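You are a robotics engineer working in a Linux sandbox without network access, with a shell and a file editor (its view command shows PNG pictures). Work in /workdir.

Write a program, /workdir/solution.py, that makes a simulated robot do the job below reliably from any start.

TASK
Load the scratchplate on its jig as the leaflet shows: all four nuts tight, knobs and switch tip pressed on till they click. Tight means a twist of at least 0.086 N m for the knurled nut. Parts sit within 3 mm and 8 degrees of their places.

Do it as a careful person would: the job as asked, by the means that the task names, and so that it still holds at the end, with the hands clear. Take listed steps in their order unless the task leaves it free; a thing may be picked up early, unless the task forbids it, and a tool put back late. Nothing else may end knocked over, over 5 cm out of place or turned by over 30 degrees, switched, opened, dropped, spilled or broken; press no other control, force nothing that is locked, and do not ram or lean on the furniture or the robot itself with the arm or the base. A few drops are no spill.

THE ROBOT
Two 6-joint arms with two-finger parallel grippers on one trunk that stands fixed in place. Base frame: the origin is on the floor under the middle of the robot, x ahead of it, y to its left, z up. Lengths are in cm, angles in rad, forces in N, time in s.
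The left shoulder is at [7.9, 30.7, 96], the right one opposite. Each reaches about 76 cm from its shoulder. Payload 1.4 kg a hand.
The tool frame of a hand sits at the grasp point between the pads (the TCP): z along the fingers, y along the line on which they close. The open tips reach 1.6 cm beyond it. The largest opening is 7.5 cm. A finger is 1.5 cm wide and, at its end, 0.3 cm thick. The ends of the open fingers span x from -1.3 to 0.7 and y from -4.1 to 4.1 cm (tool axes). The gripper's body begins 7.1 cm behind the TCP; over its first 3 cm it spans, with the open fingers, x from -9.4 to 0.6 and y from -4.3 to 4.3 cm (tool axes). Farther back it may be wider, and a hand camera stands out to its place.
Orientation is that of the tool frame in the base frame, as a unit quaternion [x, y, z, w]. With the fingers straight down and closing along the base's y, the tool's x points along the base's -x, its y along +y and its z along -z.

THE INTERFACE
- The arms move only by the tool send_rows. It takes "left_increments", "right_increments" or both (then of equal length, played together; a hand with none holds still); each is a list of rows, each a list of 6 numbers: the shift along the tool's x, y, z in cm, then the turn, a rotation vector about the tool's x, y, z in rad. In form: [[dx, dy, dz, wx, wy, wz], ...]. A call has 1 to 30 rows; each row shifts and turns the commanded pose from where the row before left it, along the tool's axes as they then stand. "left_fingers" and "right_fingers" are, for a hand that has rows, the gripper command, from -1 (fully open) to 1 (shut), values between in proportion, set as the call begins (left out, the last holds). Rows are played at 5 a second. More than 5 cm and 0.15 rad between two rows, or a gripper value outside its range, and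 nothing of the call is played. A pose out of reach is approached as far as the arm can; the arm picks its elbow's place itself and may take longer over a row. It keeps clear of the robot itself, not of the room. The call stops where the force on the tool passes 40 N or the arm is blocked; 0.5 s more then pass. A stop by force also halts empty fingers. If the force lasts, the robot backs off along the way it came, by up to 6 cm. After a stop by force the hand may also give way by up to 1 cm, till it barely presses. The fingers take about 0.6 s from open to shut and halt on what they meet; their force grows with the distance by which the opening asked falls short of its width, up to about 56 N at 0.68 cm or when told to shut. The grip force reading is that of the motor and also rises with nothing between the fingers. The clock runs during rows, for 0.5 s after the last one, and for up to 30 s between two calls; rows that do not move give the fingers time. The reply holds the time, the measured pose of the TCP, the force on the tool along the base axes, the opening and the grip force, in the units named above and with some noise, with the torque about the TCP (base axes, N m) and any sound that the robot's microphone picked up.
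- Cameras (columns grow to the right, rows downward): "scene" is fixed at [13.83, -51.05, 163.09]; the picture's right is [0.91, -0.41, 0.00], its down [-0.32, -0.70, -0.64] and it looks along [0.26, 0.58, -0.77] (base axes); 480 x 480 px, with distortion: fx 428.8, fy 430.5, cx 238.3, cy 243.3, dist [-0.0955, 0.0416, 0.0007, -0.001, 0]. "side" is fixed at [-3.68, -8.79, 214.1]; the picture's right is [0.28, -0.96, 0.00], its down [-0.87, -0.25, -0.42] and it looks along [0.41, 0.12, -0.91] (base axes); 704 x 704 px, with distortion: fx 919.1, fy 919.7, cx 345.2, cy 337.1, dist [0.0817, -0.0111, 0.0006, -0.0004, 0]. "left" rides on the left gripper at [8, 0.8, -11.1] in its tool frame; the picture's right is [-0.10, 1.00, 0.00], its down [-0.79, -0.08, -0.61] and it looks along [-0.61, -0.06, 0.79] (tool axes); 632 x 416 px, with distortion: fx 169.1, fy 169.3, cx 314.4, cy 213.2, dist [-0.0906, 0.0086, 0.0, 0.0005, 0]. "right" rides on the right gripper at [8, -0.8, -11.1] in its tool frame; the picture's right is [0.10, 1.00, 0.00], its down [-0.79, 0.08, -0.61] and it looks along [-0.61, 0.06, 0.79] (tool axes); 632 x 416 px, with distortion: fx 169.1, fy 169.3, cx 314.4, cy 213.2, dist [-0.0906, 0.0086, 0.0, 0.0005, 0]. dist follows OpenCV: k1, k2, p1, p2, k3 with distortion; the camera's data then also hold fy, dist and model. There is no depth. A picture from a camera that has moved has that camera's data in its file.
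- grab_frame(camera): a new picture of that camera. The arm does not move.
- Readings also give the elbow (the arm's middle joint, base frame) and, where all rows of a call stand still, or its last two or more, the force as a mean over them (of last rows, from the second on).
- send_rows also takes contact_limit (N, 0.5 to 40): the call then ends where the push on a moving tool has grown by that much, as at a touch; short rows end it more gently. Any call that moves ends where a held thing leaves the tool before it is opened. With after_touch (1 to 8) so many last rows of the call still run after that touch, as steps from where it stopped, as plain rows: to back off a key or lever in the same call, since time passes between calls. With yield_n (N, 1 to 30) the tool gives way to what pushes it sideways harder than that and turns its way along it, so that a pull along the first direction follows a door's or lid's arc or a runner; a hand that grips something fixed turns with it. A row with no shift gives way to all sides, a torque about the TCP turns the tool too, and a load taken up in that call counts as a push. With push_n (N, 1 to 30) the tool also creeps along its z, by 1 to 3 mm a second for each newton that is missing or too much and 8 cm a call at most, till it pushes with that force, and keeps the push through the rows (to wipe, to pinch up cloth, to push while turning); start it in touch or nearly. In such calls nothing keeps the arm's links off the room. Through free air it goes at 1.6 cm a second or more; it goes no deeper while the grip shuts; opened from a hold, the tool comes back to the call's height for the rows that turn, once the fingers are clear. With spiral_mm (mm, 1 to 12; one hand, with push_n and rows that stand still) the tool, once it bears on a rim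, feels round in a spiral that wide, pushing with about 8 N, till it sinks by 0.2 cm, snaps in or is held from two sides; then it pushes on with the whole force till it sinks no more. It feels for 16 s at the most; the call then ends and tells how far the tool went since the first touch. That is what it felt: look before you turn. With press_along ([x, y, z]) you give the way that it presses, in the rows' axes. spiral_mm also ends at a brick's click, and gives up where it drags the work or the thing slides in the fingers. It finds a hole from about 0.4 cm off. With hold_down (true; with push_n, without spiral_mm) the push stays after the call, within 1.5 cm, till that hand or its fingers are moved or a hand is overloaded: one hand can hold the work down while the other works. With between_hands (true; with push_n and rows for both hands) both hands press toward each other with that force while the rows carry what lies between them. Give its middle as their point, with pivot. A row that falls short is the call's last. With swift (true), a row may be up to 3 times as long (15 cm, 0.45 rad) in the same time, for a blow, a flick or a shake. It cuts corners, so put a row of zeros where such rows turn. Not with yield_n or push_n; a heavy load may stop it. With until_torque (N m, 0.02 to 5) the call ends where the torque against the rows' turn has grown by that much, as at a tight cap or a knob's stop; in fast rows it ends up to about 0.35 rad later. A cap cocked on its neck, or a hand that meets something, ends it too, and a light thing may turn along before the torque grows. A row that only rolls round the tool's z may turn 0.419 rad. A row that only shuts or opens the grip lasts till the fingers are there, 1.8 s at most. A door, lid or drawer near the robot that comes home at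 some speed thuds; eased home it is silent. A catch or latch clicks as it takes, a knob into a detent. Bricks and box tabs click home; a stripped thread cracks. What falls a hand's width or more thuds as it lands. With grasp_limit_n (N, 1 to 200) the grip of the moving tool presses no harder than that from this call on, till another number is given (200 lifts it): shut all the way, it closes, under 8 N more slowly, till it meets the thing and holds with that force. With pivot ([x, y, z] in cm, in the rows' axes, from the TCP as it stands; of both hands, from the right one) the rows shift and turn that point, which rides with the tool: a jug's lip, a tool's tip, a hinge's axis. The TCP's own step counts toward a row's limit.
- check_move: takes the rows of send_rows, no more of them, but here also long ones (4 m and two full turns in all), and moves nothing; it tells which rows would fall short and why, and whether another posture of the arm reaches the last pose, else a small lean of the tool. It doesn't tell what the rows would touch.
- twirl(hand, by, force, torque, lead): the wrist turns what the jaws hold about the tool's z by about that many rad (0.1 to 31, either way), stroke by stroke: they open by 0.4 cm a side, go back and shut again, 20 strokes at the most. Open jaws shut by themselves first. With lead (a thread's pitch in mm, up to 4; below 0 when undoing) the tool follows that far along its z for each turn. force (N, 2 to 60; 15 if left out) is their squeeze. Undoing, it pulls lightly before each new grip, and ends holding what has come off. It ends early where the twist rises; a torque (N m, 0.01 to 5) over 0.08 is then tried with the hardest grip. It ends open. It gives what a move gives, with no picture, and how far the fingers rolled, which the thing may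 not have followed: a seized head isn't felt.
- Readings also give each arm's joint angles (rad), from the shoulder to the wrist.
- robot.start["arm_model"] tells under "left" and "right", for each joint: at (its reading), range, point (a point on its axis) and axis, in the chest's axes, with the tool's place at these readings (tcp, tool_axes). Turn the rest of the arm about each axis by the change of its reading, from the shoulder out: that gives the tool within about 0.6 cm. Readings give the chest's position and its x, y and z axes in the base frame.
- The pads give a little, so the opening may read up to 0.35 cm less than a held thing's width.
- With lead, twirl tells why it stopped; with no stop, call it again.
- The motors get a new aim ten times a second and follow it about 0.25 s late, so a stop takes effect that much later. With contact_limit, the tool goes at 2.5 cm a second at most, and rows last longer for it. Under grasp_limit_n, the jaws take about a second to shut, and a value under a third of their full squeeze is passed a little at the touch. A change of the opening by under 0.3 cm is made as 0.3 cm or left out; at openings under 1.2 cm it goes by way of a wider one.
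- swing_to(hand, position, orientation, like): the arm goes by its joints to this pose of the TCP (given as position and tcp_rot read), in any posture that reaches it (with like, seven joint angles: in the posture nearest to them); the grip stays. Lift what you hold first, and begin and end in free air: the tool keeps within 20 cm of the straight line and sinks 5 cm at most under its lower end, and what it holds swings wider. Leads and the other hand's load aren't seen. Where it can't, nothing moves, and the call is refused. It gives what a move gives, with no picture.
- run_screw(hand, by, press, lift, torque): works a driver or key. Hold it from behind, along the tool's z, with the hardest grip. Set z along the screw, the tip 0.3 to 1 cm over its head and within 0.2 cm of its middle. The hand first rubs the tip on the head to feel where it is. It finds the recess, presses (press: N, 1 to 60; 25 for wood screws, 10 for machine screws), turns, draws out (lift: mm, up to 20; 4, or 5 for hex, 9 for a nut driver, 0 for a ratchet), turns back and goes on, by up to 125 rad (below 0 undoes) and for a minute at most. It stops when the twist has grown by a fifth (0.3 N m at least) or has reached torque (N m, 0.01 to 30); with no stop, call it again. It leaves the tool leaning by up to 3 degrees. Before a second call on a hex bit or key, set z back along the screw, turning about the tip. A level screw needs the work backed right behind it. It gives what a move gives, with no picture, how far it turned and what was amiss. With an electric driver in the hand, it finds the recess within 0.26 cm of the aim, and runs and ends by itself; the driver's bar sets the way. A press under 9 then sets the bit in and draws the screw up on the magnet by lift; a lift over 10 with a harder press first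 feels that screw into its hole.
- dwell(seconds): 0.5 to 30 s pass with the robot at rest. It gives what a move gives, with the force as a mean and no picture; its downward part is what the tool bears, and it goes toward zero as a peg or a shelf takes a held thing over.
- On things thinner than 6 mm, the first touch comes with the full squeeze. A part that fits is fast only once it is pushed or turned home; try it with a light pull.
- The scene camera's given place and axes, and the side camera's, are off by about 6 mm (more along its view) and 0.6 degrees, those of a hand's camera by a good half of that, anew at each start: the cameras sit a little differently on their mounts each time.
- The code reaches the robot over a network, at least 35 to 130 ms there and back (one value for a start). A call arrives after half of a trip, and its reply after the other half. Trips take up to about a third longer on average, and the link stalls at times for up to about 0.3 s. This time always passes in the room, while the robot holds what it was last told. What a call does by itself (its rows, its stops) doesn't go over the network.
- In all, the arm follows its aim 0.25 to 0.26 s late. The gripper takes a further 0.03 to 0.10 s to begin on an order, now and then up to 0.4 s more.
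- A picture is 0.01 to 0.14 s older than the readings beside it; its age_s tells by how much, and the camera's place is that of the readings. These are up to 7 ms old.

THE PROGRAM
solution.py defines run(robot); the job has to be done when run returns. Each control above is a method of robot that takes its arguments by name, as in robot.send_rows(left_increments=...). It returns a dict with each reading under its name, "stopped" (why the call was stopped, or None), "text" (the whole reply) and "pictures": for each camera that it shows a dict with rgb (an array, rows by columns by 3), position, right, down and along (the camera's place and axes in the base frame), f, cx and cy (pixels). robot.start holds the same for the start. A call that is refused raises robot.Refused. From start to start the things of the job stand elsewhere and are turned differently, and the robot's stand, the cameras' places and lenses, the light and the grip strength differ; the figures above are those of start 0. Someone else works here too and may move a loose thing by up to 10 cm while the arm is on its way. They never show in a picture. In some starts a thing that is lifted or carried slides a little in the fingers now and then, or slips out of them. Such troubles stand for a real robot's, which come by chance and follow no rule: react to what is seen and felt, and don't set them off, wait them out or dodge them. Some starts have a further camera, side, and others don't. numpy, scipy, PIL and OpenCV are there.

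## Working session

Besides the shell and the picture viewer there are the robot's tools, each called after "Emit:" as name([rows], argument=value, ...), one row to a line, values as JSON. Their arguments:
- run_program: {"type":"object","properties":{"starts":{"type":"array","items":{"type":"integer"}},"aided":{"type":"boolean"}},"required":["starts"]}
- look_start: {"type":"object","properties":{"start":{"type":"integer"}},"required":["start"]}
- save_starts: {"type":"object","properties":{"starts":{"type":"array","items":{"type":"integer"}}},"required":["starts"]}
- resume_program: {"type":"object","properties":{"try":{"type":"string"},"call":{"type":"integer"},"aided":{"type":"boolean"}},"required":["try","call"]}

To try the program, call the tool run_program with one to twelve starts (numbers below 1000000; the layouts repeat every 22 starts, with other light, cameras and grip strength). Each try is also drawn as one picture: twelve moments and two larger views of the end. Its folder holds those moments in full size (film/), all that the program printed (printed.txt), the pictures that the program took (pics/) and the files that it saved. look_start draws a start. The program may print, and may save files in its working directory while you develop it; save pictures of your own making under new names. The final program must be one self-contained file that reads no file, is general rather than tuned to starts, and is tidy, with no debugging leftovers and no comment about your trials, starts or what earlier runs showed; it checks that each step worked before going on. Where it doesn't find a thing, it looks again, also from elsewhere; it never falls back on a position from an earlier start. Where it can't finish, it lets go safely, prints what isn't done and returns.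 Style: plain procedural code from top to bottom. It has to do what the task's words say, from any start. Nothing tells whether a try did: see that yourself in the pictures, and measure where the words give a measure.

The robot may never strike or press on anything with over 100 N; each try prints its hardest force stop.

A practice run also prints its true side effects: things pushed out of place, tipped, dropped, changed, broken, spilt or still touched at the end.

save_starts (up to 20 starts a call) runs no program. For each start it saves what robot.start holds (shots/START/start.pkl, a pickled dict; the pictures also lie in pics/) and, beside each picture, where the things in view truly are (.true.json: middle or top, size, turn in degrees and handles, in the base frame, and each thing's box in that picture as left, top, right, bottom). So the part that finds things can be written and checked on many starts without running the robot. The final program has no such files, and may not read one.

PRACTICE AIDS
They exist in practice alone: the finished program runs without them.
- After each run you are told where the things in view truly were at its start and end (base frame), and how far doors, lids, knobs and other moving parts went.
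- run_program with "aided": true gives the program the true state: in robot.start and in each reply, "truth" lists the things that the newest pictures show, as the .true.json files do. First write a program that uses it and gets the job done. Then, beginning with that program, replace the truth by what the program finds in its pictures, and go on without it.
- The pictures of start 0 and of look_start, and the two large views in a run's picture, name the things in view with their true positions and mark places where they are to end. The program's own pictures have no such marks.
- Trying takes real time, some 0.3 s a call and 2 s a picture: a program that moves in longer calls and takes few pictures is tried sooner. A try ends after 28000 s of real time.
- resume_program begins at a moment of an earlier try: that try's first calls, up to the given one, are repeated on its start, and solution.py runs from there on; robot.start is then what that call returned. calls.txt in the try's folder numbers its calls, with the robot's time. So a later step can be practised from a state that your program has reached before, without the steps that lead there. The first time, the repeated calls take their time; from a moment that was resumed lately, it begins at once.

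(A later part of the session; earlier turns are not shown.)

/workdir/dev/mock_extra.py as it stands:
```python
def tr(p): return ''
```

```bash
cd /workdir; cat src/d_plan.py
```

```text
# ---------------------------------------------------------------- the room

POSTS = [(6.8, 10.4), (7.0, -5.6), (-6.2, 10.4)]
POST_TOP = 3.6
MAP_CELL = 0.1
MAP_X, MAP_Y = np.arange(-45, 30, MAP_CELL), np.arange(-70, 40, MAP_CELL)
MARGINS = (0.1, 0.25, 0.5, 0.9)
BEAM = np.array([[-6, -39, 84], [16, 39, 89]])


def cells(points):
    return (np.clip((points[..., 0] - MAP_X[0]) / MAP_CELL + 0.5, 0, len(MAP_X) - 1).astype(int),
            np.clip((points[..., 1] - MAP_Y[0]) / MAP_CELL + 0.5, 0, len(MAP_Y) - 1).astype(int))


def round_kernel(radius):
    return cv2.getStructuringElement(cv2.MORPH_ELLIPSE, (2 * int(round(radius / MAP_CELL)) + 1,) * 2)


def paint(parts):
    """A map of the heights of the jig and of some parts."""
    blocks = [(JIG_TOP, JIG_OUTLINE)] + [(POST_TOP, disc(1.2, post)) for post in POSTS]
    for part in parts:
        for solid in bodies(part["kind"]):
            points = apply(part["pose"], corners(solid))
            blocks.append((points[:, 2].max(), points[:, :2]))
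    heights = np.zeros((len(MAP_X), len(MAP_Y)), np.float32)
    for height, outline in sorted(blocks, key=lambda block: block[0]):
        spots = np.round((outline - [MAP_X[0], MAP_Y[0]])[:, ::-1] / MAP_CELL * 16).astype(np.int32)
        cv2.fillConvexPoly(heights, cv2.convexHull(spots), float(height), shift=4)
    return heights


def map_room(views):
    """Find the bare bench top, the wall at its side, and what else stands on it."""
    layers = [colour_layer([view], "green", 0.0, MAP_X[::4], MAP_Y[::4]) for view in views]
    green = cv2.resize(np.sort(layers, 0)[-2], (len(MAP_Y), len(MAP_X))) > 0.45
    near = (MAP_X > -22) & (MAP_X < 5)
    state["wall"] = MAP_Y[green[near].mean(0) > 0.4].max(initial=14.0) + 0.3
    front = MAP_X[green[:, (MAP_Y > -40) & (MAP_Y < 14)].mean(1) > 0.5].min(initial=-10.0)
    known = cv2.dilate(paint(state["parts"]), round_kernel(1.5)) + cv2.dilate(paint([]), round_kernel(4.0)) > 0
    other = (~green & ~known & (MAP_X > front + 1.5)[:, None] & (MAP_Y < state["wall"] - 1.5)).astype(np.uint8)
    thin, bulky = (cv2.morphologyEx(other, cv2.MORPH_OPEN, round_kernel(radius)) for radius in (0.4, 1.5))
    state["stand"] = paint([part for part in state["parts"] if part["kind"] == "plate"]) > paint([])
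    state["ground"] = np.minimum(2.5 * MAP_CELL * cv2.distanceTransform(bulky, cv2.DIST_L2, 3)
                                 + np.float32(0.7) * thin, 14)
    state["ground"][:, MAP_Y > state["wall"]] = 99
    loose = [part for part in state["parts"] if part["kind"] not in ("plate", "strip")]
    state["bare"] = green | (cv2.dilate(paint(loose) - paint([]), round_kernel(1.0)) > 0) & (state["ground"] == 0)


def height_maps(but=None):
    """Heights of everything but one part, widened by each of the margins."""
    heights = np.maximum(state["ground"], paint([part for part in state["parts"] if part is not but]))
    return [cv2.dilate(heights, round_kernel(margin)) for margin in MARGINS]


def finger_probes(levels, spacing):
    rows = []
    for z in levels:
        back, thick = (np.interp(-z, (-1.6, 1.16, 4.84, 7), values)
                       for values in ((-0.5, -2.9, -6.3, -7.5), (0.28, 0.76, 2.3, 2.6)))
        rows += [(0.63, 0, z), (0.63, thick / 2, z), (back, 0, z)]
        rows += [(0.63 + share * (back - 0.63), thick + share * (0.28 - thick), z)
                 for share in np.linspace(0, 1, int((0.63 - back) / spacing) + 2)]
    return np.array(rows)


TIP_PROBES = finger_probes((1.6, 1.3, 1.0, 0.6, 0.2, -0.3, -0.8, -1.4), 0.3)
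ROOT_PROBES = finger_probes(np.arange(-2.0, -7.0, -0.8), 0.9)
BODY_PROBES = np.array([(x, y, z) for x in np.linspace(0.7, -9.4, 7) for y in np.linspace(-4.6, 4.6, 7) for z in (-7, -10.2)]
                       + [(x, y, z) for x in (3, 5, 6.5, 8, 9.7) for y in (-2, 0, 2) for z in (-9.3, -11, -13)])


def clearance(poses, opening, maps, extra=np.zeros((0, 3))):
    """How many of the margins the hand, and extra points in its frame, keep at each pose."""
    def clear(points, layers, gap):
        spots = np.einsum("kij,nj->kni", poses[:, :3, :3], points) + poses[:, None, :3, 3]
        index = cells(spots)
        return sum((spots[..., 2] > layer[index] + gap).all(1).astype(int) for layer in layers)

    tips, roots = (np.vstack([on_finger(probes, side, opening) for side in (1, -1)]) for probes in (TIP_PROBES, ROOT_PROBES))
    return (clear(np.vstack([tips, extra]), maps[:3], 0.02) * clear(roots, maps[2:3], 0.2)
            * clear(BODY_PROBES, maps[3:], 0.5))


def arm_room(hand, poses):
    """The arm's slack at bench poses; negative also where it would meet the wall or the robot."""
    reads = read_pose(hand, poses)
    azimuth, _, _, _, _, _ = np.moveaxis(joints := inverse(hand, reads)[0], -1, 0)
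    link = shift(apply(reads, WRIST)) @ turn(2, azimuth) @ turn(1, joints[:, 1:4].sum(1) - np.pi)
    balls = [(apply(link, point), radius) for point, radius in (((0, 0, 0), 3.8), ((4.5, 0, 0), 4.0), ((0, 0, 7.4), 4.5))]
    balls += [(apply(reads, (8, 0, -11.1)), 2.6)] + [(apply(reads, (x, y, -8.5)), 2.0) for x in (0, -8.5) for y in (-4, 4)]
    room, bench = slack(hand, reads), inv(state["bench"] @ to_pose(state[hand]["errors"][:6]))
    for middle, radius in balls:
        to_beam = np.linalg.norm(middle - np.clip(middle, *BEAM), axis=1) - radius - 1.0
        to_wall = state["wall"] - apply(bench, middle)[:, 1] - radius
        room = np.minimum(room, 0.15 * np.minimum(to_beam, to_wall + 0.5))
    return room


def raised(pose, by):
    return shift(0, 0, by) @ pose


def merit(hand, poses, opening, maps):
    """How good tool poses are to come down to; minus infinity where they are not possible."""
    scores = np.full(len(poses), -np.inf)
    room = arm_room(hand, poses)
    good = np.flatnonzero(room > 0.08)
    if len(good):
        room = np.minimum(room[good], arm_room(hand, raised(poses[good], 6)) + 0.05)
        margins = clearance(poses[good], opening, maps) * (room > 0.08)
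        scores[good] = np.array([-np.inf, -2.0, -0.7, 0.0])[margins] + 5 * (np.minimum(room, 0.4) - 0.4)
    return scores


# ------------------------------------------------------------------ travel

PARKING = {"left": (28, 30, 95), "right": (28, -38, 95)}


def outward(hand, point):
    """The heading from an arm's shoulder to a bench point."""
    way = np.asarray(point)[:2] - apply(inv(state["bench"]), [6, 30 * SIDE[hand], 96])[:2]
    return np.arctan2(way[1], way[0])


def easiest(hand, corner, heading=None):
    """The pose at a place that the arm takes most easily."""
    leans = np.arange(-0.5, 0.9, 0.1)
    poses = hand_pose(corner, outward(hand, corner) if heading is None else heading, leans)
    return poses[np.argmax(np.minimum(arm_room(hand, poses), 0.45) - 0.1 * abs(leans - 0.15))]


def held_probes(hand):
    part = state[hand]["held"]
    if part is None:
        return np.zeros((0, 3))
    return apply(part["grip"], np.vstack([edge_points(solid["outline"], solid["bottom"], 0.5)[:, 0]
                                          for solid in bodies(part["kind"])]))


def travel(hand, goal, opening=None, settled=True):
    """Go straight up, across at a safe height and straight down to a pose."""
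    arm = state[hand]
    start, maps, extra = arm["aim"], height_maps(arm["held"]), held_probes(hand)
    a, b = corner_of(start), corner_of(goal)
    width = max(reading(hand, "gripper_width"), opening or 0)
    floor = min(0.03, arm_room(hand, np.array([start, goal])).min() - 0.03)
    for height in (0, 4, 5.5, 7, 8.5, 10, 12, 15):
        up, over = raised(start, max(0, height - a[2])), raised(goal, max(0, height - b[2]))
        detours = [[easiest(hand, corner_of(up) * (1 - share) + corner_of(over) * share)] for share in (0.5, 0.0, 1.0)]
        for via in [[]] + detours + [detours[1] + detours[2]]:
            stops = [up] + via + [over]
            path = np.array(sum((between(p, q, 0.7) for p, q in zip(stops, stops[1:])), []))
            if arm_room(hand, path).min() > floor and clearance(raised(path, -0.7), width, maps, extra).min() == 3:
                poses = [up, up] * int(height > a[2]) + via + [over] + [over, goal] * int(height > b[2])
                arm["parked"] = False
                if not (settle(hand, *poses, within=0.15, opening=opening) if settled else move(hand, *poses, opening=opening)):
                    raise Trouble("the arm was stopped on its way")
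                return
    raise Trouble("there is no free way")


def park(hand):
    """Put an arm up and out of the other one's way."""
    if not state[hand]["parked"]:
        goal = true_pose(hand, hand_pose(PARKING[hand], 0, 0))
        here = state[hand]["aim"]
        lifted = raised(here, max(0, 12 - corner_of(here)[2]))
        move(hand, lifted, easiest(hand, (corner_of(lifted) + corner_of(goal)) / 2), goal, step=4)
        state[hand]["parked"] = True


# ------------------------------------------------------------------- grips

PAD = np.array([(0.62, 0, 1.6), (-0.49, 0, 1.57), (-1.3, 0, 0.64), (-1.3, 0, -1.16), (0.64, 0, -1.16)])
ALONG, ACROSS, ANY_WAY = (0, np.pi), (-np.pi / 2, np.pi / 2), np.arange(24) * np.pi / 12

LEANS = (*np.arange(-0.6, 0.65, 0.1), 0.7, 0.75, 0.8, 0.85, 0.9, 1.0)
OFF_MIDDLE = (0, -1.2, 1.2, -2.0, 2.0, -2.6, 2.6)

# Where each kind may be held: the place (x, y), the lowest point of the fingers, the height of the contact,
# the width, the headings, and how much worse it is than the best grip.
GRIPS = {
    "pickup": [(x, 0, 0.65, 1.55, 1.39, ALONG, 0.5 * abs(x)) for x in OFF_MIDDLE] + [(0, 0, 0.65, 1.55, 6.6, ACROSS, 1.5)],
    "cap": [(x, 0, 0.6, 1.3, 1.84, ALONG, 0.5 * abs(x)) for x in OFF_MIDDLE] + [(0, 0, 0.6, 1.3, 6.98, ACROSS, 2.0)],
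    "switch": [(0, 0, 1.75, 2.25, 1.76, ALONG, 0), (0, 0, 1.75, 2.25, 1.53, ACROSS, 0), (0, 0, 2.62, 3.0, 0.87, ANY_WAY, 1.2)],
    "jack": [(0, 0, 1.4, 1.9, 1.85, ALONG, 0), (0, 0, 1.4, 1.9, 2.35, ACROSS, 0), (0, 0, 2.28, 2.7, 0.91, ANY_WAY, 1.2)],
    "pot": [(0, 0, 0.55, 1.0, 2.38, np.add.outer(ALONG, (-0.4, -0.2, 0, 0.2, 0.4)).ravel(), 0),
            (0, 0, 1.42, 1.9, 0.86, ANY_WAY, 0.5)],
    "plate": [(0.4, 4.8, -0.3, 0.1, 3.68, (0,), 0.3), (0.4, -0.8, -0.3, 0.1, 3.68, (0,), 0)],
    "nut": [(0, 0, 0.02, 0.25, 1.52, ANY_WAY, 0)],
    "knob": [(0, 0, 0.35, 0.8, 1.9, ANY_WAY, 0)],
    "tip": [(0, 0, 0.5, 0.9, 0.72, ANY_WAY, 0)],
}


def pad_pose(lean, floor, contact):
    """Tool pose, heading along x, whose pads end at a floor and have their middle on the z axis at the contact."""
    pose = hand_pose((0, 0, 0), 0, lean)
    outline = apply(pose, PAD)
    pose, outline = raised(pose, floor - outline[:, 2].min()), outline + [0, 0, floor - outline[:, 2].min()]
    crossings = [p[0] + (q[0] - p[0]) * (contact - p[2]) / (q[2] - p[2])
                 for p, q in zip(outline, np.roll(outline, -1, 0)) if (p[2] - contact) * (q[2] - contact) < 0]
    lowest = outline[outline[:, 2] < floor + (contact - floor) / 3, 0].mean()
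    return shift(-(0.7 * np.mean(crossings) + 0.3 * lowest), 0, 0) @ pose


def grips(kind, tight):
    """Ways to hold a kind: tool poses in its frame, widths and merits. tight adds poorer ones for narrow places."""
    offsets = [(0, 0)] + [(-0.33, 0), (0.3, 0), (0, 0.35), (-0.33, 0.35)] * tight
    rows = [(flat(x, y, heading) @ shift(forth, 0, up) @ pad_pose(lean, floor, contact), width,
             -worse - 0.8 * abs(lean - 0.15) - 2 * (abs(forth) + up))
            for x, y, floor, contact, width, headings, worse in GRIPS[kind] for forth, up in offsets if up < contact - floor
            for lean in LEANS for heading in headings]
    if kind == "tip":
        rows += [(inv(LYING) @ flat(0.15, 0, heading) @ pad_pose(lean, -0.3, 0.0), 0.72, -0.5)
                 for lean in np.arange(-0.7, 0.9, 0.05) for heading in ALONG]
    return [np.array(column) for column in zip(*rows)]


def merits(hand, poses, openings, maps):
    scores = np.zeros(len(poses))
    for opening in np.unique(openings):
        scores[openings == opening] = merit(hand, poses[openings == opening], min(opening, FULL_OPENING), maps)
    return scores


def approaches(hand, kind, pose, ways, maps):
    """For each way to hold a part at a pose: the merit, the tool's pose and its opening when it comes down.

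    A long part may also be met with the hand rolled to one side; it rights itself between the pads."""
    poses, widths, _ = ways
    options = [(0.0, poses, widths + 1.1), (-0.8, poses, widths + 0.6)]
    options += [(np.where(widths < 3, -2.0, -np.inf), poses @ shift(0, aside, 0), widths + 1.2) for aside in (-0.48, 0.48)]
    for bank in (-0.4, -0.22, 0.22, 0.4) if kind in ("pickup", "cap") else ():
        rolled = shift(0, 0, 1.4 + 0.3 * abs(bank)) @ turn(0, bank) @ shift(0, 0, -1.4) @ poses
        options.append((np.where(widths < 3, -0.8 - 3 * abs(bank), -np.inf), rolled, widths + 1.2))
    scores = np.array([bonus + merits(hand, pose @ tools, openings, maps) for bonus, tools, openings in options])
    best = np.argmax(scores, 0), np.arange(len(poses))
    return scores[best], *(np.array([option[k] for option in options])[best] for k in (1, 2))


def twins(kind, pose):
    """The poses in which a kind looks the same."""
    return pose @ turn(2, np.arange(0, 2 * np.pi - 0.01, np.pi / 12 if kind in ROUND else PERIODS.get(kind, np.pi)))


def best_move(hand, start, targets, ways, maps):
    """The best way from some approaches to one of some targets; its merit is minus infinity if there is none."""
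    scores, tools, openings = start
    usable = np.flatnonzero(np.isfinite(scores))
    best = dict(merit=-np.inf)
    for target in targets if len(usable) else ():
        total = (scores + ways[2])[usable] + merits(hand, target @ ways[0][usable], ways[1][usable] + 0.6, maps)
        if total.max() > best["merit"]:
            k = usable[np.argmax(total)]
            best = dict(merit=total.max(), hand=hand, approach=tools[k], opening=min(openings[k], FULL_OPENING),
                        grip=ways[0][k], width=ways[1][k], target=target)
    return best


def free_spots(kind, maps, near):
    """Bare places on the bench where a kind can be set down, spread out and the nearest first."""
    size = max(np.linalg.norm(corners(solid)[:, :2], axis=1).max() for solid in bodies(kind))
    room = cv2.distanceTransform((state["bare"] & (maps[0] == 0)).astype(np.uint8), cv2.DIST_L2, 3) * MAP_CELL
    spots = np.stack(np.meshgrid(MAP_X[::5], MAP_Y[::5], indexing="ij"), -1)[room[::5, ::5] > size + 0.4]
    costs = np.linalg.norm(spots - near, axis=1) - 5 * np.minimum(room[cells(spots)] - size, 2.0)
    chosen = []
    for spot in spots[np.argsort(costs)]:
        if all(norm(spot - other) > 6 for other in chosen) and len(chosen) < 10:
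            chosen.append(spot)
    return chosen


def stops(part, maps):
    """Groups of poses in which a part can be set down on its way, the likeliest group first."""
    kind = part["kind"]
    if kind == "plate":
        x, y = part["pose"][:2, 3]
        ways = [(dx, dy) for dx in np.arange(0, -10, -1.0) for dy in (0, 1, 2)]
        return [[resting(kind, x + dx, y + dy, yaw) for yaw in (0, -0.15, -0.3)]
                for dx, dy in sorted(ways, key=lambda way: way[0] ** 2 + 5 * way[1] ** 2)]
    return [[resting(kind, *spot, yaw) for yaw in np.arange(0, PERIODS.get(kind, np.pi) + 0.01, np.pi / 6)]
            for spot in free_spots(kind, maps, (-18, -5))]


def plan_move(part, target, tight=False):
    """The next move that brings a part to a target: straight there, or to a place where it can be taken anew."""
    kind, maps = part["kind"], height_maps(part)
    ways, targets = grips(kind, tight), twins(kind, target)
    starts = {hand: approaches(hand, kind, part["pose"], ways, maps) for hand in SIDE}
    plan = dict(best_move("left", starts["left"], targets, ways, maps), final=True)
    for group in stops(part, maps) if plan["merit"] < -2.5 else ():
        for stop in group:
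            firsts = [best_move(hand, starts[hand], [stop] if kind == "tip" else twins(kind, stop), ways, maps) for hand in SIDE]
            first = max(firsts, key=lambda option: option["merit"] - 0.3 * (option.get("hand") == "right"))
            if first["merit"] - 1.0 > plan["merit"]:
                onward = max(best_move("left", approaches("left", kind, stop, ways, maps), targets, ways, maps)["merit"], -9)
                total = min(first["merit"], onward) + 0.3 * max(first["merit"], onward) - 1.0
                if total > plan["merit"]:
                    plan = dict(first, merit=total, final=False, onward=onward)
        if plan.get("onward", -9) > -1.6 and plan["merit"] > -8.0:
            break
    if plan["merit"] < -5 and not tight:
        return plan_move(part, target, True)
    if not np.isfinite(plan["merit"]):
        raise Trouble("no way was found to take the " + kind)
    return plan
```

```bash
cd /workdir; cat src/e_hands.py src/f_job.py
```

```text
# ------------------------------------------------------------------ survey

BENCH_REGION = (-27.5, 16, -52, 20)
LOOKOUTS = {"left": [(-8, 6), (-19, 9), (-19, -6), (-19, -22), (-19, -38), (-6, -32), (-4, -14)],
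            "right": [(-14, -20), (-6, -22), (-6, -38), (-20, -40), (-20, -26)]}


def lookout(hand, spot, height=13.0):
    """A pose within reach that has the hand's camera as nearly as may be over a spot."""
    heading = outward(hand, spot)
    back, lean = (grid.ravel() for grid in np.meshgrid(np.arange(0, 40, 2.0), (-0.3, -0.15, 0, 0.15, 0.3), indexing="ij"))
    poses = hand_pose((0, 0, height), heading, lean)
    way = np.array(spot) - np.outer(back, [np.cos(heading), np.sin(heading)]) - apply(poses, (8, 0, -11))[:, :2]
    poses = shift(*way.T) @ poses
    return poses[np.argmax(arm_room(hand, poses) > 0.1)]


def take_turn(hand):
    """Get the other arm out of the way."""
    park("right" if hand == "left" else "left")


def look_round(hand, spots, height=13.0):
    """Views from over some spots."""
    take_turn(hand)
    views = []
    for spot in spots:
        travel(hand, lookout(hand, spot, height), FULL_OPENING, settled=False)
        views.append(look(hand))
    return views


def practise(hand):
    """Views of the jig in varied postures, which teach the arm its errors."""
    views = []
    for corner, heading, opening in (((-2, -4, 8), -0.5, 5.0), ((2, 4, 8), 0.4, 3.5), ((-12, -8, 9), 0.7, 7.5),
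                                     ((-14, 2, 9), -0.9, 6.0), ((-16, -14, 9), 1.3, 7.5)):
        pose = easiest(hand, corner, heading)
        if arm_room(hand, pose[None])[0] > 0.1:
            travel(hand, pose, opening, settled=False)
            views.append(look(hand))
    return views


def of_kind(kind, placed=None):
    return [part for part in state["parts"] if part["kind"] == kind and placed in (None, part["placed"])]


def add_missing(views, least, region=BENCH_REGION):
    """Add the parts that the views show and that are not known yet; True if none is missing then."""
    for kind, count in COUNTS.items():
        missing = count - len(of_kind(kind))
        if missing:
            state["parts"] += [part for score, part in identify(views, kind, state["parts"], region)[:missing] if score > least]
    return len(state["parts"]) == sum(COUNTS.values())


def survey():
    """Find the jig, calibrate the left arm on it, and find the parts and the room round them."""
    park("right")
    find_jig()
    look("left")
    views = look_round("left", LOOKOUTS["left"]) + practise("left")
    if not add_missing(views, 1.25):
        views += look_round("left", [(2, 10), (4, -16), (-14, 14)], 10.0) + look_round("right", LOOKOUTS["right"])
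        add_missing(views, 0.9)
    map_room(views)


def seek(part):
    """Look for a part that is not where it was thought to be: near there first, then all over the bench."""
    state["parts"] = [one for one in state["parts"] if one is not part]
    x, y = part["pose"][:2, 3]
    views = []
    for hand, spots, least in (("left", [(x - 6, min(y, 9)), (x - 12, y - 8)], 1.4), ("left", LOOKOUTS["left"], 1.2),
                               ("right", LOOKOUTS["right"], 1.0)):
        views += look_round(hand, spots)
        for score, found in identify(views, part["kind"], state["parts"], BENCH_REGION)[:1]:
            if score > least:
                part.update(found)
                state["parts"].append(part)
                return
    raise Trouble("the %s was not found" % part["kind"])


# ---------------------------------------------------------- pick and place

SQUEEZE = {"cap": 15, "tip": 20}


def height_of(part):
    return max(apply(part["pose"], corners(solid))[:, 2].max() for solid in bodies(part["kind"]))


def surroundings(part):
    """The solids that may hide a part."""
    near = [one for one in state["parts"] if norm(one["pose"][:2, 3] - part["pose"][:2, 3]) < 16]
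    return solids(near, part) + [JIG_BODY["planes"]]


def level_frame(tool, point):
    """Level axes at a point, with y along the line on which the fingers close."""
    return flat(point[0], point[1], np.arctan2(tool[1, 1], tool[0, 1]) - np.pi / 2, point[2])


def refit_held(hand, view, spread, pose=None):
    """Refine where the held part sits in the hand; returns how well its edges fit."""
    part = state[hand]["held"]
    pose = part["pose"] if pose is None else pose
    frame = level_frame(view["tool"], apply(view["tool"], (0, 0, 1)))
    part["pose"], fit = fit_pose([view], SHAPES[part["kind"]], pose, np.array(spread), surroundings(part), frame)
    part["grip"] = inv(view["tool"]) @ part["pose"]
    return fit


def pick(part, plan):
    """Take a part as planned. False if it stood elsewhere or was missed; its pose is then found anew."""
    hand, kind = plan["hand"], part["kind"]
    take_turn(hand)
    if not state[hand]["sights"]:
        look_round(hand, LOOKOUTS[hand][:2])
        practise(hand)
    tool = part["pose"] @ plan["approach"]
    above = height_of(part) + 0.9 - corner_of(tool)[2]
    travel(hand, raised(tool, above), plan["opening"])
    view = look(hand)
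    found, edges, colours = pin_down([view], kind, part["pose"], 0.7, surroundings(part))
    note("pick", kind, hand, hand_angles(tool), "fit", edges, colours, to_six(inv(part["pose"]) @ found), view["agree"])
    if edges + colours < 0.6:
        seek(part)
        return False
    moved, part["pose"] = norm(found[:3, 3] - part["pose"][:3, 3]), found
    if moved > 0.5:
        return False
    tool = found @ plan["approach"]
    move(hand, raised(tool, above - 0.3), tool, step=0.7, shake=6)
    blocked = lag(hand)[2] < -0.3
    width = 0.0 if blocked else fingers(hand, 0, SQUEEZE.get(kind, 30))
    note("  lag", lag(hand), "width", width, plan["width"], reading(hand, "finger_force"))
    if not -0.45 < width - plan["width"] < 0.2:
        fingers(hand, plan["opening"])
        move(hand, raised(tool, above))
        return False
    state[hand]["held"] = part
    part.update(grip=inv(where(hand)) @ found, planned=inv(plan["grip"]), width=width, placed=False)
    view = look(hand, steady=False)
    guess = view["tool"] @ inv(plan["grip"])
    if np.allclose(plan["grip"][:3, :3], plan["approach"][:3, :3]):
        guess = shift(guess[0, 3], guess[1, 3], found[2, 3]) @ shift(-found[:3, 3]) @ found
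    fit = refit_held(hand, view, (0.25, 0.04, 0.03, 0.005, 0.01, 0.04 * (kind not in ROUND)), guess)
    note("  held", fit, to_six(part["grip"] @ plan["grip"]), view["agree"])
    return True


def slid(hand, view):
    """Whether the held part has slid in the fingers. If so, its new place in them is found."""
    part = state[hand]["held"]
    if reading(hand, "gripper_width") < min(part["width"] - 0.4, 0.3):
        raise Dropped(hand)
    shape, others, frame = SHAPES[part["kind"]], surroundings(part), level_frame(view["tool"], apply(view["tool"], (0, 0, 1)))
    x, z = (grid.ravel() for grid in np.meshgrid(np.linspace(-0.3, 0.3, 9), np.linspace(-0.3, 0.3, 9)))

    def search(forth, up, pitch, size):
        ways = shift(forth + size * x, 0, up + size * z) @ turn(1, pitch)
        return search_pose([view], shape, frame @ ways @ inv(frame) @ part["pose"], others)

    before = search(0, 0, 0, 0.25)[1]
    found, after = max((search(forth, up, pitch, 1) for forth in (-1.2, -0.6, 0, 0.6, 1.2) for up in (-1.2, -0.6, 0, 0.6)
                        for pitch in (-0.3, -0.15, 0, 0.15, 0.3)), key=lambda fit: fit[1])
    note("  slid?", before, after, to_six(inv(frame) @ found @ inv(part["pose"]) @ frame))
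    if after < before + 0.12:
        return False
    refit_held(hand, view, (0.2, 0.03, 0.2, 0.005, 0.08, 0.01), found)
    return True


def misfit(part, target):
    """How far a part is from a target sideways, and how far it is turned."""
    off = to_six(inv(target) @ part["pose"])
    return norm(off[:2]), abs(off[5]) * (part["kind"] not in ROUND)


def align(hand, target, within=0.07):
    """Bring the held part to a pose in free air, by the picture."""
    part = state[hand]["held"]
    for _ in range(3):
        settle(hand, target @ inv(part["grip"]), within=0.06, tries=2)
        view = look(hand)
        note("  align", to_six(inv(target) @ part["pose"]), view["agree"])
        aside, turned = misfit(part, target)
        if aside < within and turned < 0.01:
            break
    return view


def work_down(hand, pose, rows=10, wiggle=0.0, shake=0.8):
    """Go down to a pose with the joints kept loose, circling a little on the way."""
    arm = state[hand]
    start = arm["aim"]
    path = []
    for k, share in enumerate(np.arange(1, rows + 1) / rows):
        way = start @ to_pose(to_six(inv(start) @ pose) * share)
        path.append(shift(wiggle * np.cos(k * 0.8), wiggle * np.sin(k * 0.8)) @ way)
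    reads = shift(arm["lead"][:3]) @ read_pose(hand, np.array(path + [pose])) @ to_pose([0, 0, 0, *arm["lead"][3:]])
    loose = [shaken(hand, read, 1, shake * (-1) ** k)[0] for k, read in enumerate(reads[:-1])]
    arm["aim"], arm["hurried"] = pose, False
    return play(hand, fine_steps(hand, arm["command"], loose + shaken(hand, reads[-1], 4, shake)))


def let_go(hand, gap=0.3):
    """Take the pressure off, open a little and go up clear of the part."""
    part = state[hand]["held"]
    move(hand, where(hand), shake=4)
    fingers(hand, part["width"] + 0.2 + 2 * gap)
    state[hand]["held"] = None
    here = state[hand]["aim"]
    move(hand, raised(here, height_of(part) + 0.9 - corner_of(here)[2]), step=0.8, rest=1)


def set_down(hand, pose):
    """Stand the held part on the bench."""
    part = state[hand]["held"]
    travel(hand, raised(pose, 0.6) @ inv(part["grip"]))
    view = look(hand)
    if slid(hand, view):
        lowest = min(apply(part["pose"], corners(solid))[:, 2].min() for solid in bodies(part["kind"]))
        work_down(hand, raised(state[hand]["aim"], -lowest - 0.15), 6)
    else:
        work_down(hand, raised(pose, -0.1) @ inv(part["grip"]), 6)
    carry(hand, where(hand))
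    let_go(hand)
    part["pose"] = shift(part["pose"][0, 3] - pose[0, 3], part["pose"][1, 3] - pose[1, 3]) @ pose


def put_aside(hand):
    """Stand the held part on a bare place, to take it anew."""
    part = state[hand]["held"]
    kind, maps = part["kind"], height_maps(part)
    upright = yaw_of(part["pose"] @ inv(resting(kind, 0, 0, 0)))
    poses = np.array([resting(kind, *spot, upright + yaw) for spot in free_spots(kind, maps, part["pose"][:2, 3])
                      for yaw in (0, -0.4, 0.4)])
    scores = merit(hand, poses @ inv(part["planned"]), part["width"] + 0.8, maps) - 0.05 * np.arange(len(poses))
    set_down(hand, poses[np.argmax(scores)])


def bring(part, target, put):
    """Take a part to its place, where put(hand, target) fits it, and cope with what goes wrong on the way."""
    for _ in range(12):
        try:
            plan = plan_move(part, target)
            note("plan", part["kind"], plan["hand"], plan["final"], plan["merit"])
            if not pick(part, plan):
                continue
            if not plan["final"]:
                set_down(plan["hand"], plan["target"])
            elif put(plan["hand"], plan["target"]):
                part["placed"] = True
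                return
            else:
                put_aside(plan["hand"])
        except Dropped as dropped:
            hand = dropped.args[0]
            carry(hand, where(hand))
            state[hand]["held"] = None
            seek(part)
    raise Trouble("the %s could not be put in its place" % part["kind"])


# ----------------------------------------------------------------- the job

# For each kind: the height of its underside when seated, and when it first meets what takes it.
SEATS = {"pickup": (2.2, 2.6), "cap": (2.42, 4.05), "switch": (1.07, 2.6), "pot": (2.3, 2.6), "jack": (1.42, 2.6)}


def come_over(hand, hover):
    """Carry the held part to a pose just over its place; False if it has slid in the fingers."""
    travel(hand, raised(hover, 0.8) @ inv(state[hand]["held"]["grip"]))
    if slid(hand, look(hand)):
        return False
    align(hand, hover)
    return True


def insert(hand, target):
    """Lower the held part into its pocket, or a cap over its pickup, and let go."""
    part = state[hand]["held"]
    seated, rim = SEATS[part["kind"]]
    hover = raised(target, rim - seated + 0.2)
    if not come_over(hand, hover):
        return False
    for wiggle in (0.04, 0.12, 0.2, 0.1):
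        work_down(hand, raised(target, -0.25) @ inv(part["grip"]), 8 + int(4 * (rim - seated) + 50 * wiggle), wiggle)
        view = look(hand, steady=False)
        note("  pressed", wiggle, to_six(inv(target) @ part["pose"]), reading(hand, "ft_force"), view["agree"], tr(part))
        if part["pose"][2, 3] < seated + min(0.3, (rim - seated) / 2):
            let_go(hand)
            part["pose"] = target
            return True
    move(hand, raised(hover, 0.3) @ inv(part["grip"]))
    return False


def load(kind, places):
    """Put the parts of a kind in their places, the easiest first."""
    for place in places:
        target = flat(*place, 0, SEATS[kind][0])
        bring(easiest_part(kind, target), target, insert)


def easiest_part(kind, target):
    def ease(part):
        try:
            return plan_move(part, target)["merit"]
        except Trouble:
            return -np.inf
    loose = of_kind(kind, False)
    if not loose:
        raise Trouble("a %s was not found" % kind)
    return max(loose, key=ease) if len(loose) > 1 else loose[0]


def fit_plate(views, pose):
    """The plate's pose in all six ways, and how well its edges fit."""
    others = solids(state["parts"], of_kind("plate")[0])
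    for spans in ((5, 4, 3), (2, 1.5, 1.5)):
        pose, fit = fit_pose(views, SHAPES["plate"], pose, np.array([0.3, 0.3, 0.4, 0.05, 0.05, 0.03]), others, None, spans)
    return pose, fit


def lay_plate(hand, target):
    """Lower the plate over the shafts till the fingertips reach the caps, and let it down from there."""
    plate = state[hand]["held"]
    state["ground"] = np.maximum(state["ground"], np.float32(REST_HEIGHTS["plate"]) * state["stand"])
    travel(hand, raised(target, 2.0) @ inv(plate["grip"]))
    for height in (1.7, 1.7, 0.15, 0.15, 0.15):
        view = look(hand)
        plate["pose"], fit = fit_plate([view], plate["pose"])
        plate["grip"] = inv(view["tool"]) @ plate["pose"]
        note("  plate", fit, to_six(inv(target) @ plate["pose"]), view["agree"], tr(plate))
        settle(hand, raised(target, height) @ inv(plate["grip"]), step=0.4, within=0.05)
    work_down(hand, raised(target, -0.2) @ inv(plate["grip"]), 6)
    view = look(hand, steady=False)
    note("  down", to_six(inv(target) @ fit_plate([view], plate["pose"])[0]), reading(hand, "ft_force"), tr(plate))
    let_go(hand)
    plate["pose"] = shift(0, 0, POST_TOP)
    views = look_round(hand, [(-8, 6), (-8, -8)], 9)
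    note("  laid", *fit_plate(views, plate["pose"]), tr(plate))
    return True
```

```bash
cd /workdir; cat dev/hooks.py dev/e6.py dev/e8.py dev/off.py dev/mock.py; ls runs shots | head -80
```

```text
import pickle as _pk, time as _time
_LOG=[];_OUT=open('out.txt','w');_T0=_time.time();_CALLS=[0]
np.set_printoptions(precision=3,suppress=True,linewidth=200)
def note(*w):
    print(f"[{_CALLS[0]} {state['reply']['time_s']:.0f}s]",*[round(x,3) if isinstance(x,float) else x for x in w],file=_OUT,flush=True)
class _Spy:
    def __init__(s,r): s.r=r;s.start=r.start;s.Refused=r.Refused
    def __getattr__(s,n):
        f=getattr(s.r,n)
        def g(**k):
            x=f(**k);_CALLS[0]+=1
            if n!='grab_frame':
                L=[l for l in x['text'].split('\n') if not l.startswith(('time_s','left_','right_','chest','left joints','right joints','stops so far'))]
                if L and n!='check_move': note('  TEXT',n,' | '.join(L)[:600])
            if 'truth' in x and x['truth']: state['truth']=x['truth']
            return x
        return g
_look0=look
def look(*a,**k):
    v=_look0(*a,**k);v['call']=_CALLS[0];v['mount']=state[v['hand']]['mount'];v['bench']=state['bench'];v['truth']=state.get('truth')
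    _LOG.append({k:x for k,x in v.items() if k not in('soft',)});return v
def save():
    _pk.dump(_LOG,open('views.pkl','wb'))
    _pk.dump({k:v for k,v in state.items() if k not in('robot',)},open('state.pkl','wb'))
    note('real',_time.time()-_T0)
def truth(name):
    return [inv(state['bench'])@flat(t['centre'][0],t['centre'][1],rad(t['yaw']),74) for t in state['robot'].start['truth'] if name in t['name']]
def run(robot):
    import traceback
    try: main(_Spy(robot))
    except Exception: print(traceback.format_exc()[-150:]);note(traceback.format_exc())
    save()
def tr(part):
    kind=part['kind'];T=[t for t in state.get('truth',[]) if {'pickup':'coil','pot':'potent','tip':'tip','switch':'toggle'}.get(kind,kind) in t['name']]
    if not T: return None
    n=[t['centre'] for t in state['robot'].start['truth'] if 'nut' in t['name']]
    B=state['bench']
    if abs(yaw_of(B))<0.1 and len(n)==4: B=shift(n[0][0]+20.7,max(c[1] for c in n)+19.4,74)
    t=min(T,key=lambda t:norm(apply(inv(B),t['centre'])[:2]-part['pose'][:2,3]))
    return 'T',apply(inv(B),t['centre'])[:2].round(2).tolist(),t['yaw'],t['tilt'],np.round(np.array(t['foot_top_z'])-74,2).tolist()
def checkpoint():
    _pk.dump({k:v for k,v in state.items() if k not in('robot','reply')},open('ck%d.pkl'%_CALLS[0],'wb'));note('CK')
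def resume(robot,path,call):
    state.clear();state.update(_pk.load(open('/workdir/runs/'+path,'rb')));state.update(robot=robot,reply=robot.start);_CALLS[0]=call
    for h in SIDE: state[h].setdefault('doubt',9.0)
def main(robot):
    begin(robot); survey(); note('bench',state['bench'][:3,3],len(state['parts']),state['wall'])
    load('pickup',SLOTS);load('cap',SLOTS);load('pot',STUDS[1:3]);load('jack',STUDS[3:]);load('switch',STUDS[:1])
    look_round('left',[(-8,6),(-6,-8),(-12,-2)],10);note('CONTROLS');bring(of_kind('plate')[0],shift(0,0,4.6),lay_plate);note('END')
def stroke_pose(stud,heading,lean,floor):
    return flat(*stud,heading)@pad_pose(lean,floor,floor+0.25)
def sweep(h,stud):
    maps=height_maps();out=outward(h,stud);best=(0,)
    A=np.arange(-2.0,2.01,0.05)
    for lean in np.arange(0.1,0.85,0.05):
        P=np.array([stroke_pose(stud,out+a,lean,3.95) for a in A])
        ok=(arm_room(h,P)>0.08)&(clearance(P,2.6,maps)>0)&(inverse(h,read_pose(h,P))[0][:,2]>0.9)
        if not ok[40]: continue
        i=j=40
        while i>0 and ok[i-1]: i-=1
        while j<80 and ok[j+1]: j+=1
        best=max(best,(A[j]-A[i]-1.0*lean,lean,out+A[j],out+A[i]))
    return best[1:]
def put_knob(h,target):
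    part=state[h]['held']
    hover=raised(target,1.2)
    travel(h,raised(hover,0.5)@inv(part['grip']));align(h,hover);note('hover',tr(part),hand_angles(state[h]['aim']))
    for z in np.arange(1.0,-2.1,-0.2):
        move(h,shift(0.9*min(z+0.3,0),0,z)@target@inv(part['grip']),step=0.1,rest=2)
        look(h,steady=False);note(z,part['pose'][:3,3],lag(h),reading(h,'ft_force'),tr(part))
    move(h,raised(target,0.2)@inv(part['grip']),step=0.3)
    let_go(h);look(h);note(tr(part))
    return True
def main(robot):
    resume(robot,'014_start35/state.pkl',677)
    h='left';stud=STUDS[3]
    for k in range(4):
        note(move(h,shift(-1,0.3,0.5)@state[h]['aim'],step=0.3),reading(h,'joint angles'),lag(h),reading(h,'ft_force'))
    lean,a,b=sweep(h,stud);note(lean,a,b)
    nut=dict(kind='nut',pose=flat(*stud,0,4))
    arc=[stroke_pose(stud,x,lean,3.95) for x in np.linspace(a,b,int((a-b)/0.115)+2)]
    travel(h,raised(arc[len(arc)//2],1.0),2.5);look(h);settle(h,state[h]['aim']);note(state[h]['lead'])
    move(h,*arc[len(arc)//2::-1])
    F=10;stops=0
    for k in range(30):
        l0=lag(h)
        if norm(l0[:3])>0.8: note('BAD',l0);break
        ok=move(h,*arc[1:],wait=5,opening=0,grasp_limit_n=F,until_torque=0.1+0.05*stops)
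        note('stroke',k,F,l0[:3],reading(h,'gripper_width'),reading(h,'finger_force'),lag(h),reading(h,'wrist_torque'),hand_angles(where(h))[0])
        if not ok or reading(h,'wrist_torque')[2]>0.15: stops+=1;F+=7
        here=hand_angles(state[h]['aim'])[0]
        move(h,*[p for p in arc[::-1] if hand_angles(p)[0]>here+0.03] or arc[:1],wait=2,opening=2.5,grasp_limit_n=200)
        if lag(h)[2]>-0.15: learn(h)
        if k%3==0 or stops: look(h,steady=False);note(tr(nut))
        if stops>7: break
    move(h,raised(state[h]['aim'],3));look(h)
    knob=max(of_kind('knob'),key=lambda p:p['pose'][1,3])
    bring(knob,flat(*STUDS[2],0,4.75),put_knob)
    tip=of_kind('tip')[0];note('tip',tip['pose'])
    for hd in (-1.3,-0.7,0):
        P=hand_pose(tip['pose'][:3,3]+[0,0,1.5],hd,0.7)
        if arm_room(h,P[None])[0]>0.1 and clearance(P[None],3,height_maps())[0]: travel(h,P,3);look(h)
    checkpoint()
    D=[]
    for spot,z,lean in (((-1,-10.5),2.6,0.6),((-7.5,-12),2.6,0.4),((-16,0),0,0.1),((-16,0),0,0.5),((-25,5),0,0)):
        P=hand_pose((*spot,z+0.5),0,lean);P=raised(P,z+0.5-apply(P,PAD)[:,2].min())
        travel(h,P,0.0);settle(h,P);settle(h,P)
        for d in np.arange(0.4,1.7,0.2):
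            move(h,shift(-0.7*(d-0.4),0,-d)@P,shake=6);D.append((read_pose(h,state[h]['aim']),measured(h),reading(h,'ft_force')))
            note(spot,d,lag(h),reading(h,'ft_force'),corner_of(where(h))-corner_of(P))
        move(h,P)
    _pk.dump(D,open('D.pkl','wb'))
import sys,pickle,glob,os,json
_src=''.join(open(f).read() for f in sorted(glob.glob('/workdir/src/[a-y]_*.py')))
exec(compile(_src,'SRC','exec'))
np.set_printoptions(precision=3,suppress=True,linewidth=200)
def views(run):
    V=pickle.load(open(f'/workdir/runs/{run}/views.pkl','rb'))
    for v in V: v['soft']=cv2.GaussianBlur(v['rgb'].astype(np.float32),(0,0),0.7)
    return V
def load_state(run):
    state.clear(); state.update(pickle.load(open(f'/workdir/runs/{run}/state.pkl','rb')))
def sheet(ims,n,path='/workdir/v/a.png'):
    H=max(i.shape[0] for i in ims);W=max(i.shape[1] for i in ims)
    ims=[np.pad(i,((0,H-i.shape[0]),(0,W-i.shape[1]),(0,0))) for i in ims]
    while len(ims)%n: ims.append(np.zeros_like(ims[0]))
    cv2.imwrite(path,np.clip(np.vstack([np.hstack(ims[i:i+n]) for i in range(0,len(ims),n)]),0,255)[:,:,::-1].astype(np.uint8))
def zoom(v,p,size=6,N=300,gain=1.0,lines=()):
    """virtual pinhole, upright, aimed at bench point p; size cm across"""
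    c=v['pose'][:3,3];p=np.array(p,float);z=(p-c)/norm(p-c);x=np.cross(z,[0,0,1.]);x/=norm(x);y=np.cross(z,x)
    g=(np.arange(N)-N/2+.5)*size/N
    P=p+g[None,:,None]*x+g[:,None,None]*y
    im=np.clip(sample(v['rgb'].astype('f4'),pixels(v,P))*gain,0,255).astype(np.uint8).copy()
    for L,col in lines:
        d=np.asarray(L,float)-c;k=norm(p-c)/(d@z);uv=np.c_[d@x*k,d@y*k]*N/size+N/2-.5
        cv2.polylines(im,[np.round(uv*16).astype(np.int32)],True,col,1,cv2.LINE_AA,4)
    return im
def label(im,t):
    cv2.putText(im,str(t),(3,14),0,0.45,(255,255,0),1,cv2.LINE_AA);return im
def old_views(run):
    V=views(run)
    for v in V: v['pose']=shift(0,0,0.2)@v['pose']
    return V
def top(v,z,x0,x1,y0,y1,s,gain=1.):
    im,ok=from_above(v,z,np.arange(x1,x0,-1/s),np.arange(y1,y0,-1/s)); return np.clip(im*ok[...,None]*gain,0,255).astype('u1')
def grid(im,x1,y1,s,step):
    im=im.copy()
    for x in np.arange(np.floor(x1/step)*step,x1-im.shape[0]/s,-step):
        r=int(round((x1-x)*s)); im[r:r+1,::4]=255; cv2.putText(im,'%g'%x,(0,r-1),0,0.35,(255,255,0),1)
    for y in np.arange(np.floor(y1/step)*step,y1-im.shape[1]/s,-step):
        c=int(round((y1-y)*s)); im[::4,c:c+1]=255; cv2.putText(im,'%g'%y,(c+1,10),0,0.35,(255,255,0),1)
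    return im
def zoom_fit(v,shape,pose,size=6,N=300,gain=1.3,others=(),at=None):
    rows=shown_edges(v,shape,pose,others)
    p=apply(pose,[0,0,0 if isinstance(shape,np.ndarray) else max(s['top'] for s in shape)/2]) if at is None else np.array(at,float)
    im=zoom(v,p,size,N,gain)
    c=v['pose'][:3,3];z=(p-c)/norm(p-c);x=np.cross(z,[0,0,1.]);x/=norm(x);y=np.cross(z,x)
    d=apply(pose,rows[:,0])-c;k=norm(p-c)/(d@z);uv=np.c_[d@x*k,d@y*k]*N/size+N/2-.5
    for q in uv: cv2.circle(im,tuple(np.round(q*16).astype(int)),14,(255,0,255),-1,cv2.LINE_AA,4)
    return im
YAW0={'pickup':90,'cap':90,'switch':90,'pot':90,'jack':90,'nut':0,'knob':0}
NAME={'coil':'pickup','pickup cap':'cap','switch':'switch','potent':'pot','jack':'jack','nut':'nut','knob':'knob','plate':'plate'}
def truths(v,run=None):
    out=[]
    T=v['truth'] if run is None else [t for w in run for t in (w['truth'] or [])]
    for t in {tuple(t['centre']):t for t in T}.values():
        k=[b for a,b in NAME.items() if a in t['name']][0]
        out.append((k,inv(v['bench'])@flat(t['centre'][0],t['centre'][1],rad(t['yaw']+90),t['foot_top_z'][0])))
    return out
def show(v,k=1,extra=()):
    im=cv2.resize(v['rgb'],None,fx=k,fy=k,interpolation=cv2.INTER_CUBIC).copy()
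    cs,_=cv2.findContours(cv2.resize(v['hidden'],None,fx=k,fy=k),cv2.RETR_LIST,cv2.CHAIN_APPROX_NONE);cv2.drawContours(im,cs,-1,(0,255,255),1)
    for pts,col in [(JIG_EDGES[:,0],(255,0,255))]+list(extra):
        for q in pixels(v,pts)[apply(inv(v['pose']),pts)[:,2]>1]: cv2.circle(im,tuple(np.round(((q+.5)*k-.5)*16).astype(int)),10,col,-1,cv2.LINE_AA,4)
    return im
def plot(series,W=420,H=300,title=''):
    """series: list of (x,y)"""
    im=np.full((H,W,3),30,np.uint8);X=np.concatenate([np.ravel(s[0]) for s in series]);Y=np.concatenate([np.ravel(s[1]) for s in series])
    x0,x1,y0,y1=X.min(),X.max()+1e-9,Y.min(),Y.max()+1e-9
    f=lambda x,y:np.c_[10+(np.asarray(x)-x0)/(x1-x0)*(W-20),H-10-(np.asarray(y)-y0)/(y1-y0)*(H-40)]
    for L in (([x0,x1],[0,0]),([0,0],[y0,y1])): cv2.polylines(im,[f(*L).astype(np.int32)],False,(90,90,90))
    for s,c in zip(series,[(255,80,80),(80,255,80),(100,150,255),(255,255,0),(255,0,255),(0,255,255)]*5):
        P=f(s[0],s[1]);cv2.polylines(im,[(P*16).astype(np.int32)],False,c,1,cv2.LINE_AA,4)
        for p in P: cv2.circle(im,tuple((p*16).astype(int)),24,c,-1,cv2.LINE_AA,4)
    return label(im,'%s x %.3g..%.3g y %.3g..%.3g'%(title,x0,x1,y0,y1))
# logic test without physics or pictures: python3 dev/mock.py dev/eN.py run [run...]
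exec(open('/workdir/dev/off.py').read())
import time,traceback,copy
K={**pickle.load(open('dev/known0.pkl','rb')),**pickle.load(open('dev/known1.pkl','rb'))}
VERB=os.environ.get('V')
def note(*w):
    if VERB or str(w[0]).isupper(): print('   ',*[round(x,2) if isinstance(x,float) else x for x in w])
class Mock:
    class Refused(Exception): pass
    def __init__(s,start):
        s.start=start;s.r=dict(start);s.P={};s.n=0
        for h in SIDE:
            P=shift(start[h+'_position']);P[:3,:3]=Rotation.from_quat(start[h+'_tcp_rot']).as_matrix();s.P[h]=P
    def send_rows(s,**k):
        s.n+=1;s.r=dict(s.r,stopped=None,text='')
        for h in SIDE:
            for row in k.get(h+'_increments',[]):
                assert norm(row[:3])<=5 and (norm(row[3:])<=0.15 or norm(row[3:5])<1e-6),row
                s.P[h]=s.P[h]@to_pose(row);s.r['time_s']+=0.2
            if h+'_fingers' in k:
                w=(1-k[h+'_fingers'])*3.75;s.r[h+'_gripper_width']=w if w>0.01 else state.get('mock_width',0)
            s.r[h+'_position']=s.P[h][:3,3].copy();s.r[h+'_tcp_rot']=Rotation.from_matrix(s.P[h][:3,:3]).as_quat()
        s.r['time_s']+=0.7;return s.r
    def dwell(s,seconds): return s.r
def look(hand,steady=True):
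    t=where(hand);carry(hand,t);state['pics']=state.get('pics',0)+1;state[hand]['sights']=[0]*9
    return dict(tool=t,agree=0,fixed=True,hand=hand,pose=t@CAMERA_MOUNT[hand])
def pin_down(views,kind,pose,*a,**k): return pose,0.8,0.8
def fit_pose(views,shape,pose,*a,**k): return pose,0.9
def search_pose(views,shape,poses,*a,**k): return poses[len(poses)//2],0.9
def find_jig(): move('left',hand_pose((40,26,19),0,0.35));set_bench(BENCH)
def add_missing(*a,**k): state['parts']=copy.deepcopy(K[RUN]);return True
_mr=map_room
def map_room(v): _mr([v for v in views(RUN) if v['hand']=='left'])
_pick=pick
def pick(part,plan): state['mock_width']=plan['width']-0.1;return _pick(part,plan)
exec(open(sys.argv[1]).read())
if os.path.exists('dev/mock_extra.py'): exec(open('dev/mock_extra.py').read())
for n in sys.argv[2:]:
    RUN='008_start'+n;BENCH=views(RUN)[0]['bench'];st=pickle.load(open('shots/%d/start.pkl'%(int(n)%22),'rb'));r=Mock(st);t=time.time()
    print('==',n,BENCH[:2,3].round())
    try: main(r)
    except Exception: print(traceback.format_exc()[-600:])
    print('   calls',r.n,'pics',state.get('pics'),'robot %.0fs cpu %.0fs'%(r.r['time_s'],time.time()-t))
runs:
003_start0
004_start0
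004_start13
004_start16
004_start3
005_start0
006_start0
006_start3
007_start0
007_start18
007_start3
008_start23
008_start24
008_start26
008_start27
008_start28
008_start30
008_start31
008_start32
008_start33
008_start35
008_start36
008_start43
009_start0
009_start26
009_start30
010_start0
010_start26
011_start27
011_start3
011_start30
011_start32
011_start35
011_start36
012_start35
013_start35
014_start35
015_start35
016_start35
017_start35

shots:
0
1
10
11
12
13
14
15
16
17
18
19
2
20
21
3
4
5
6
7
8
9
```

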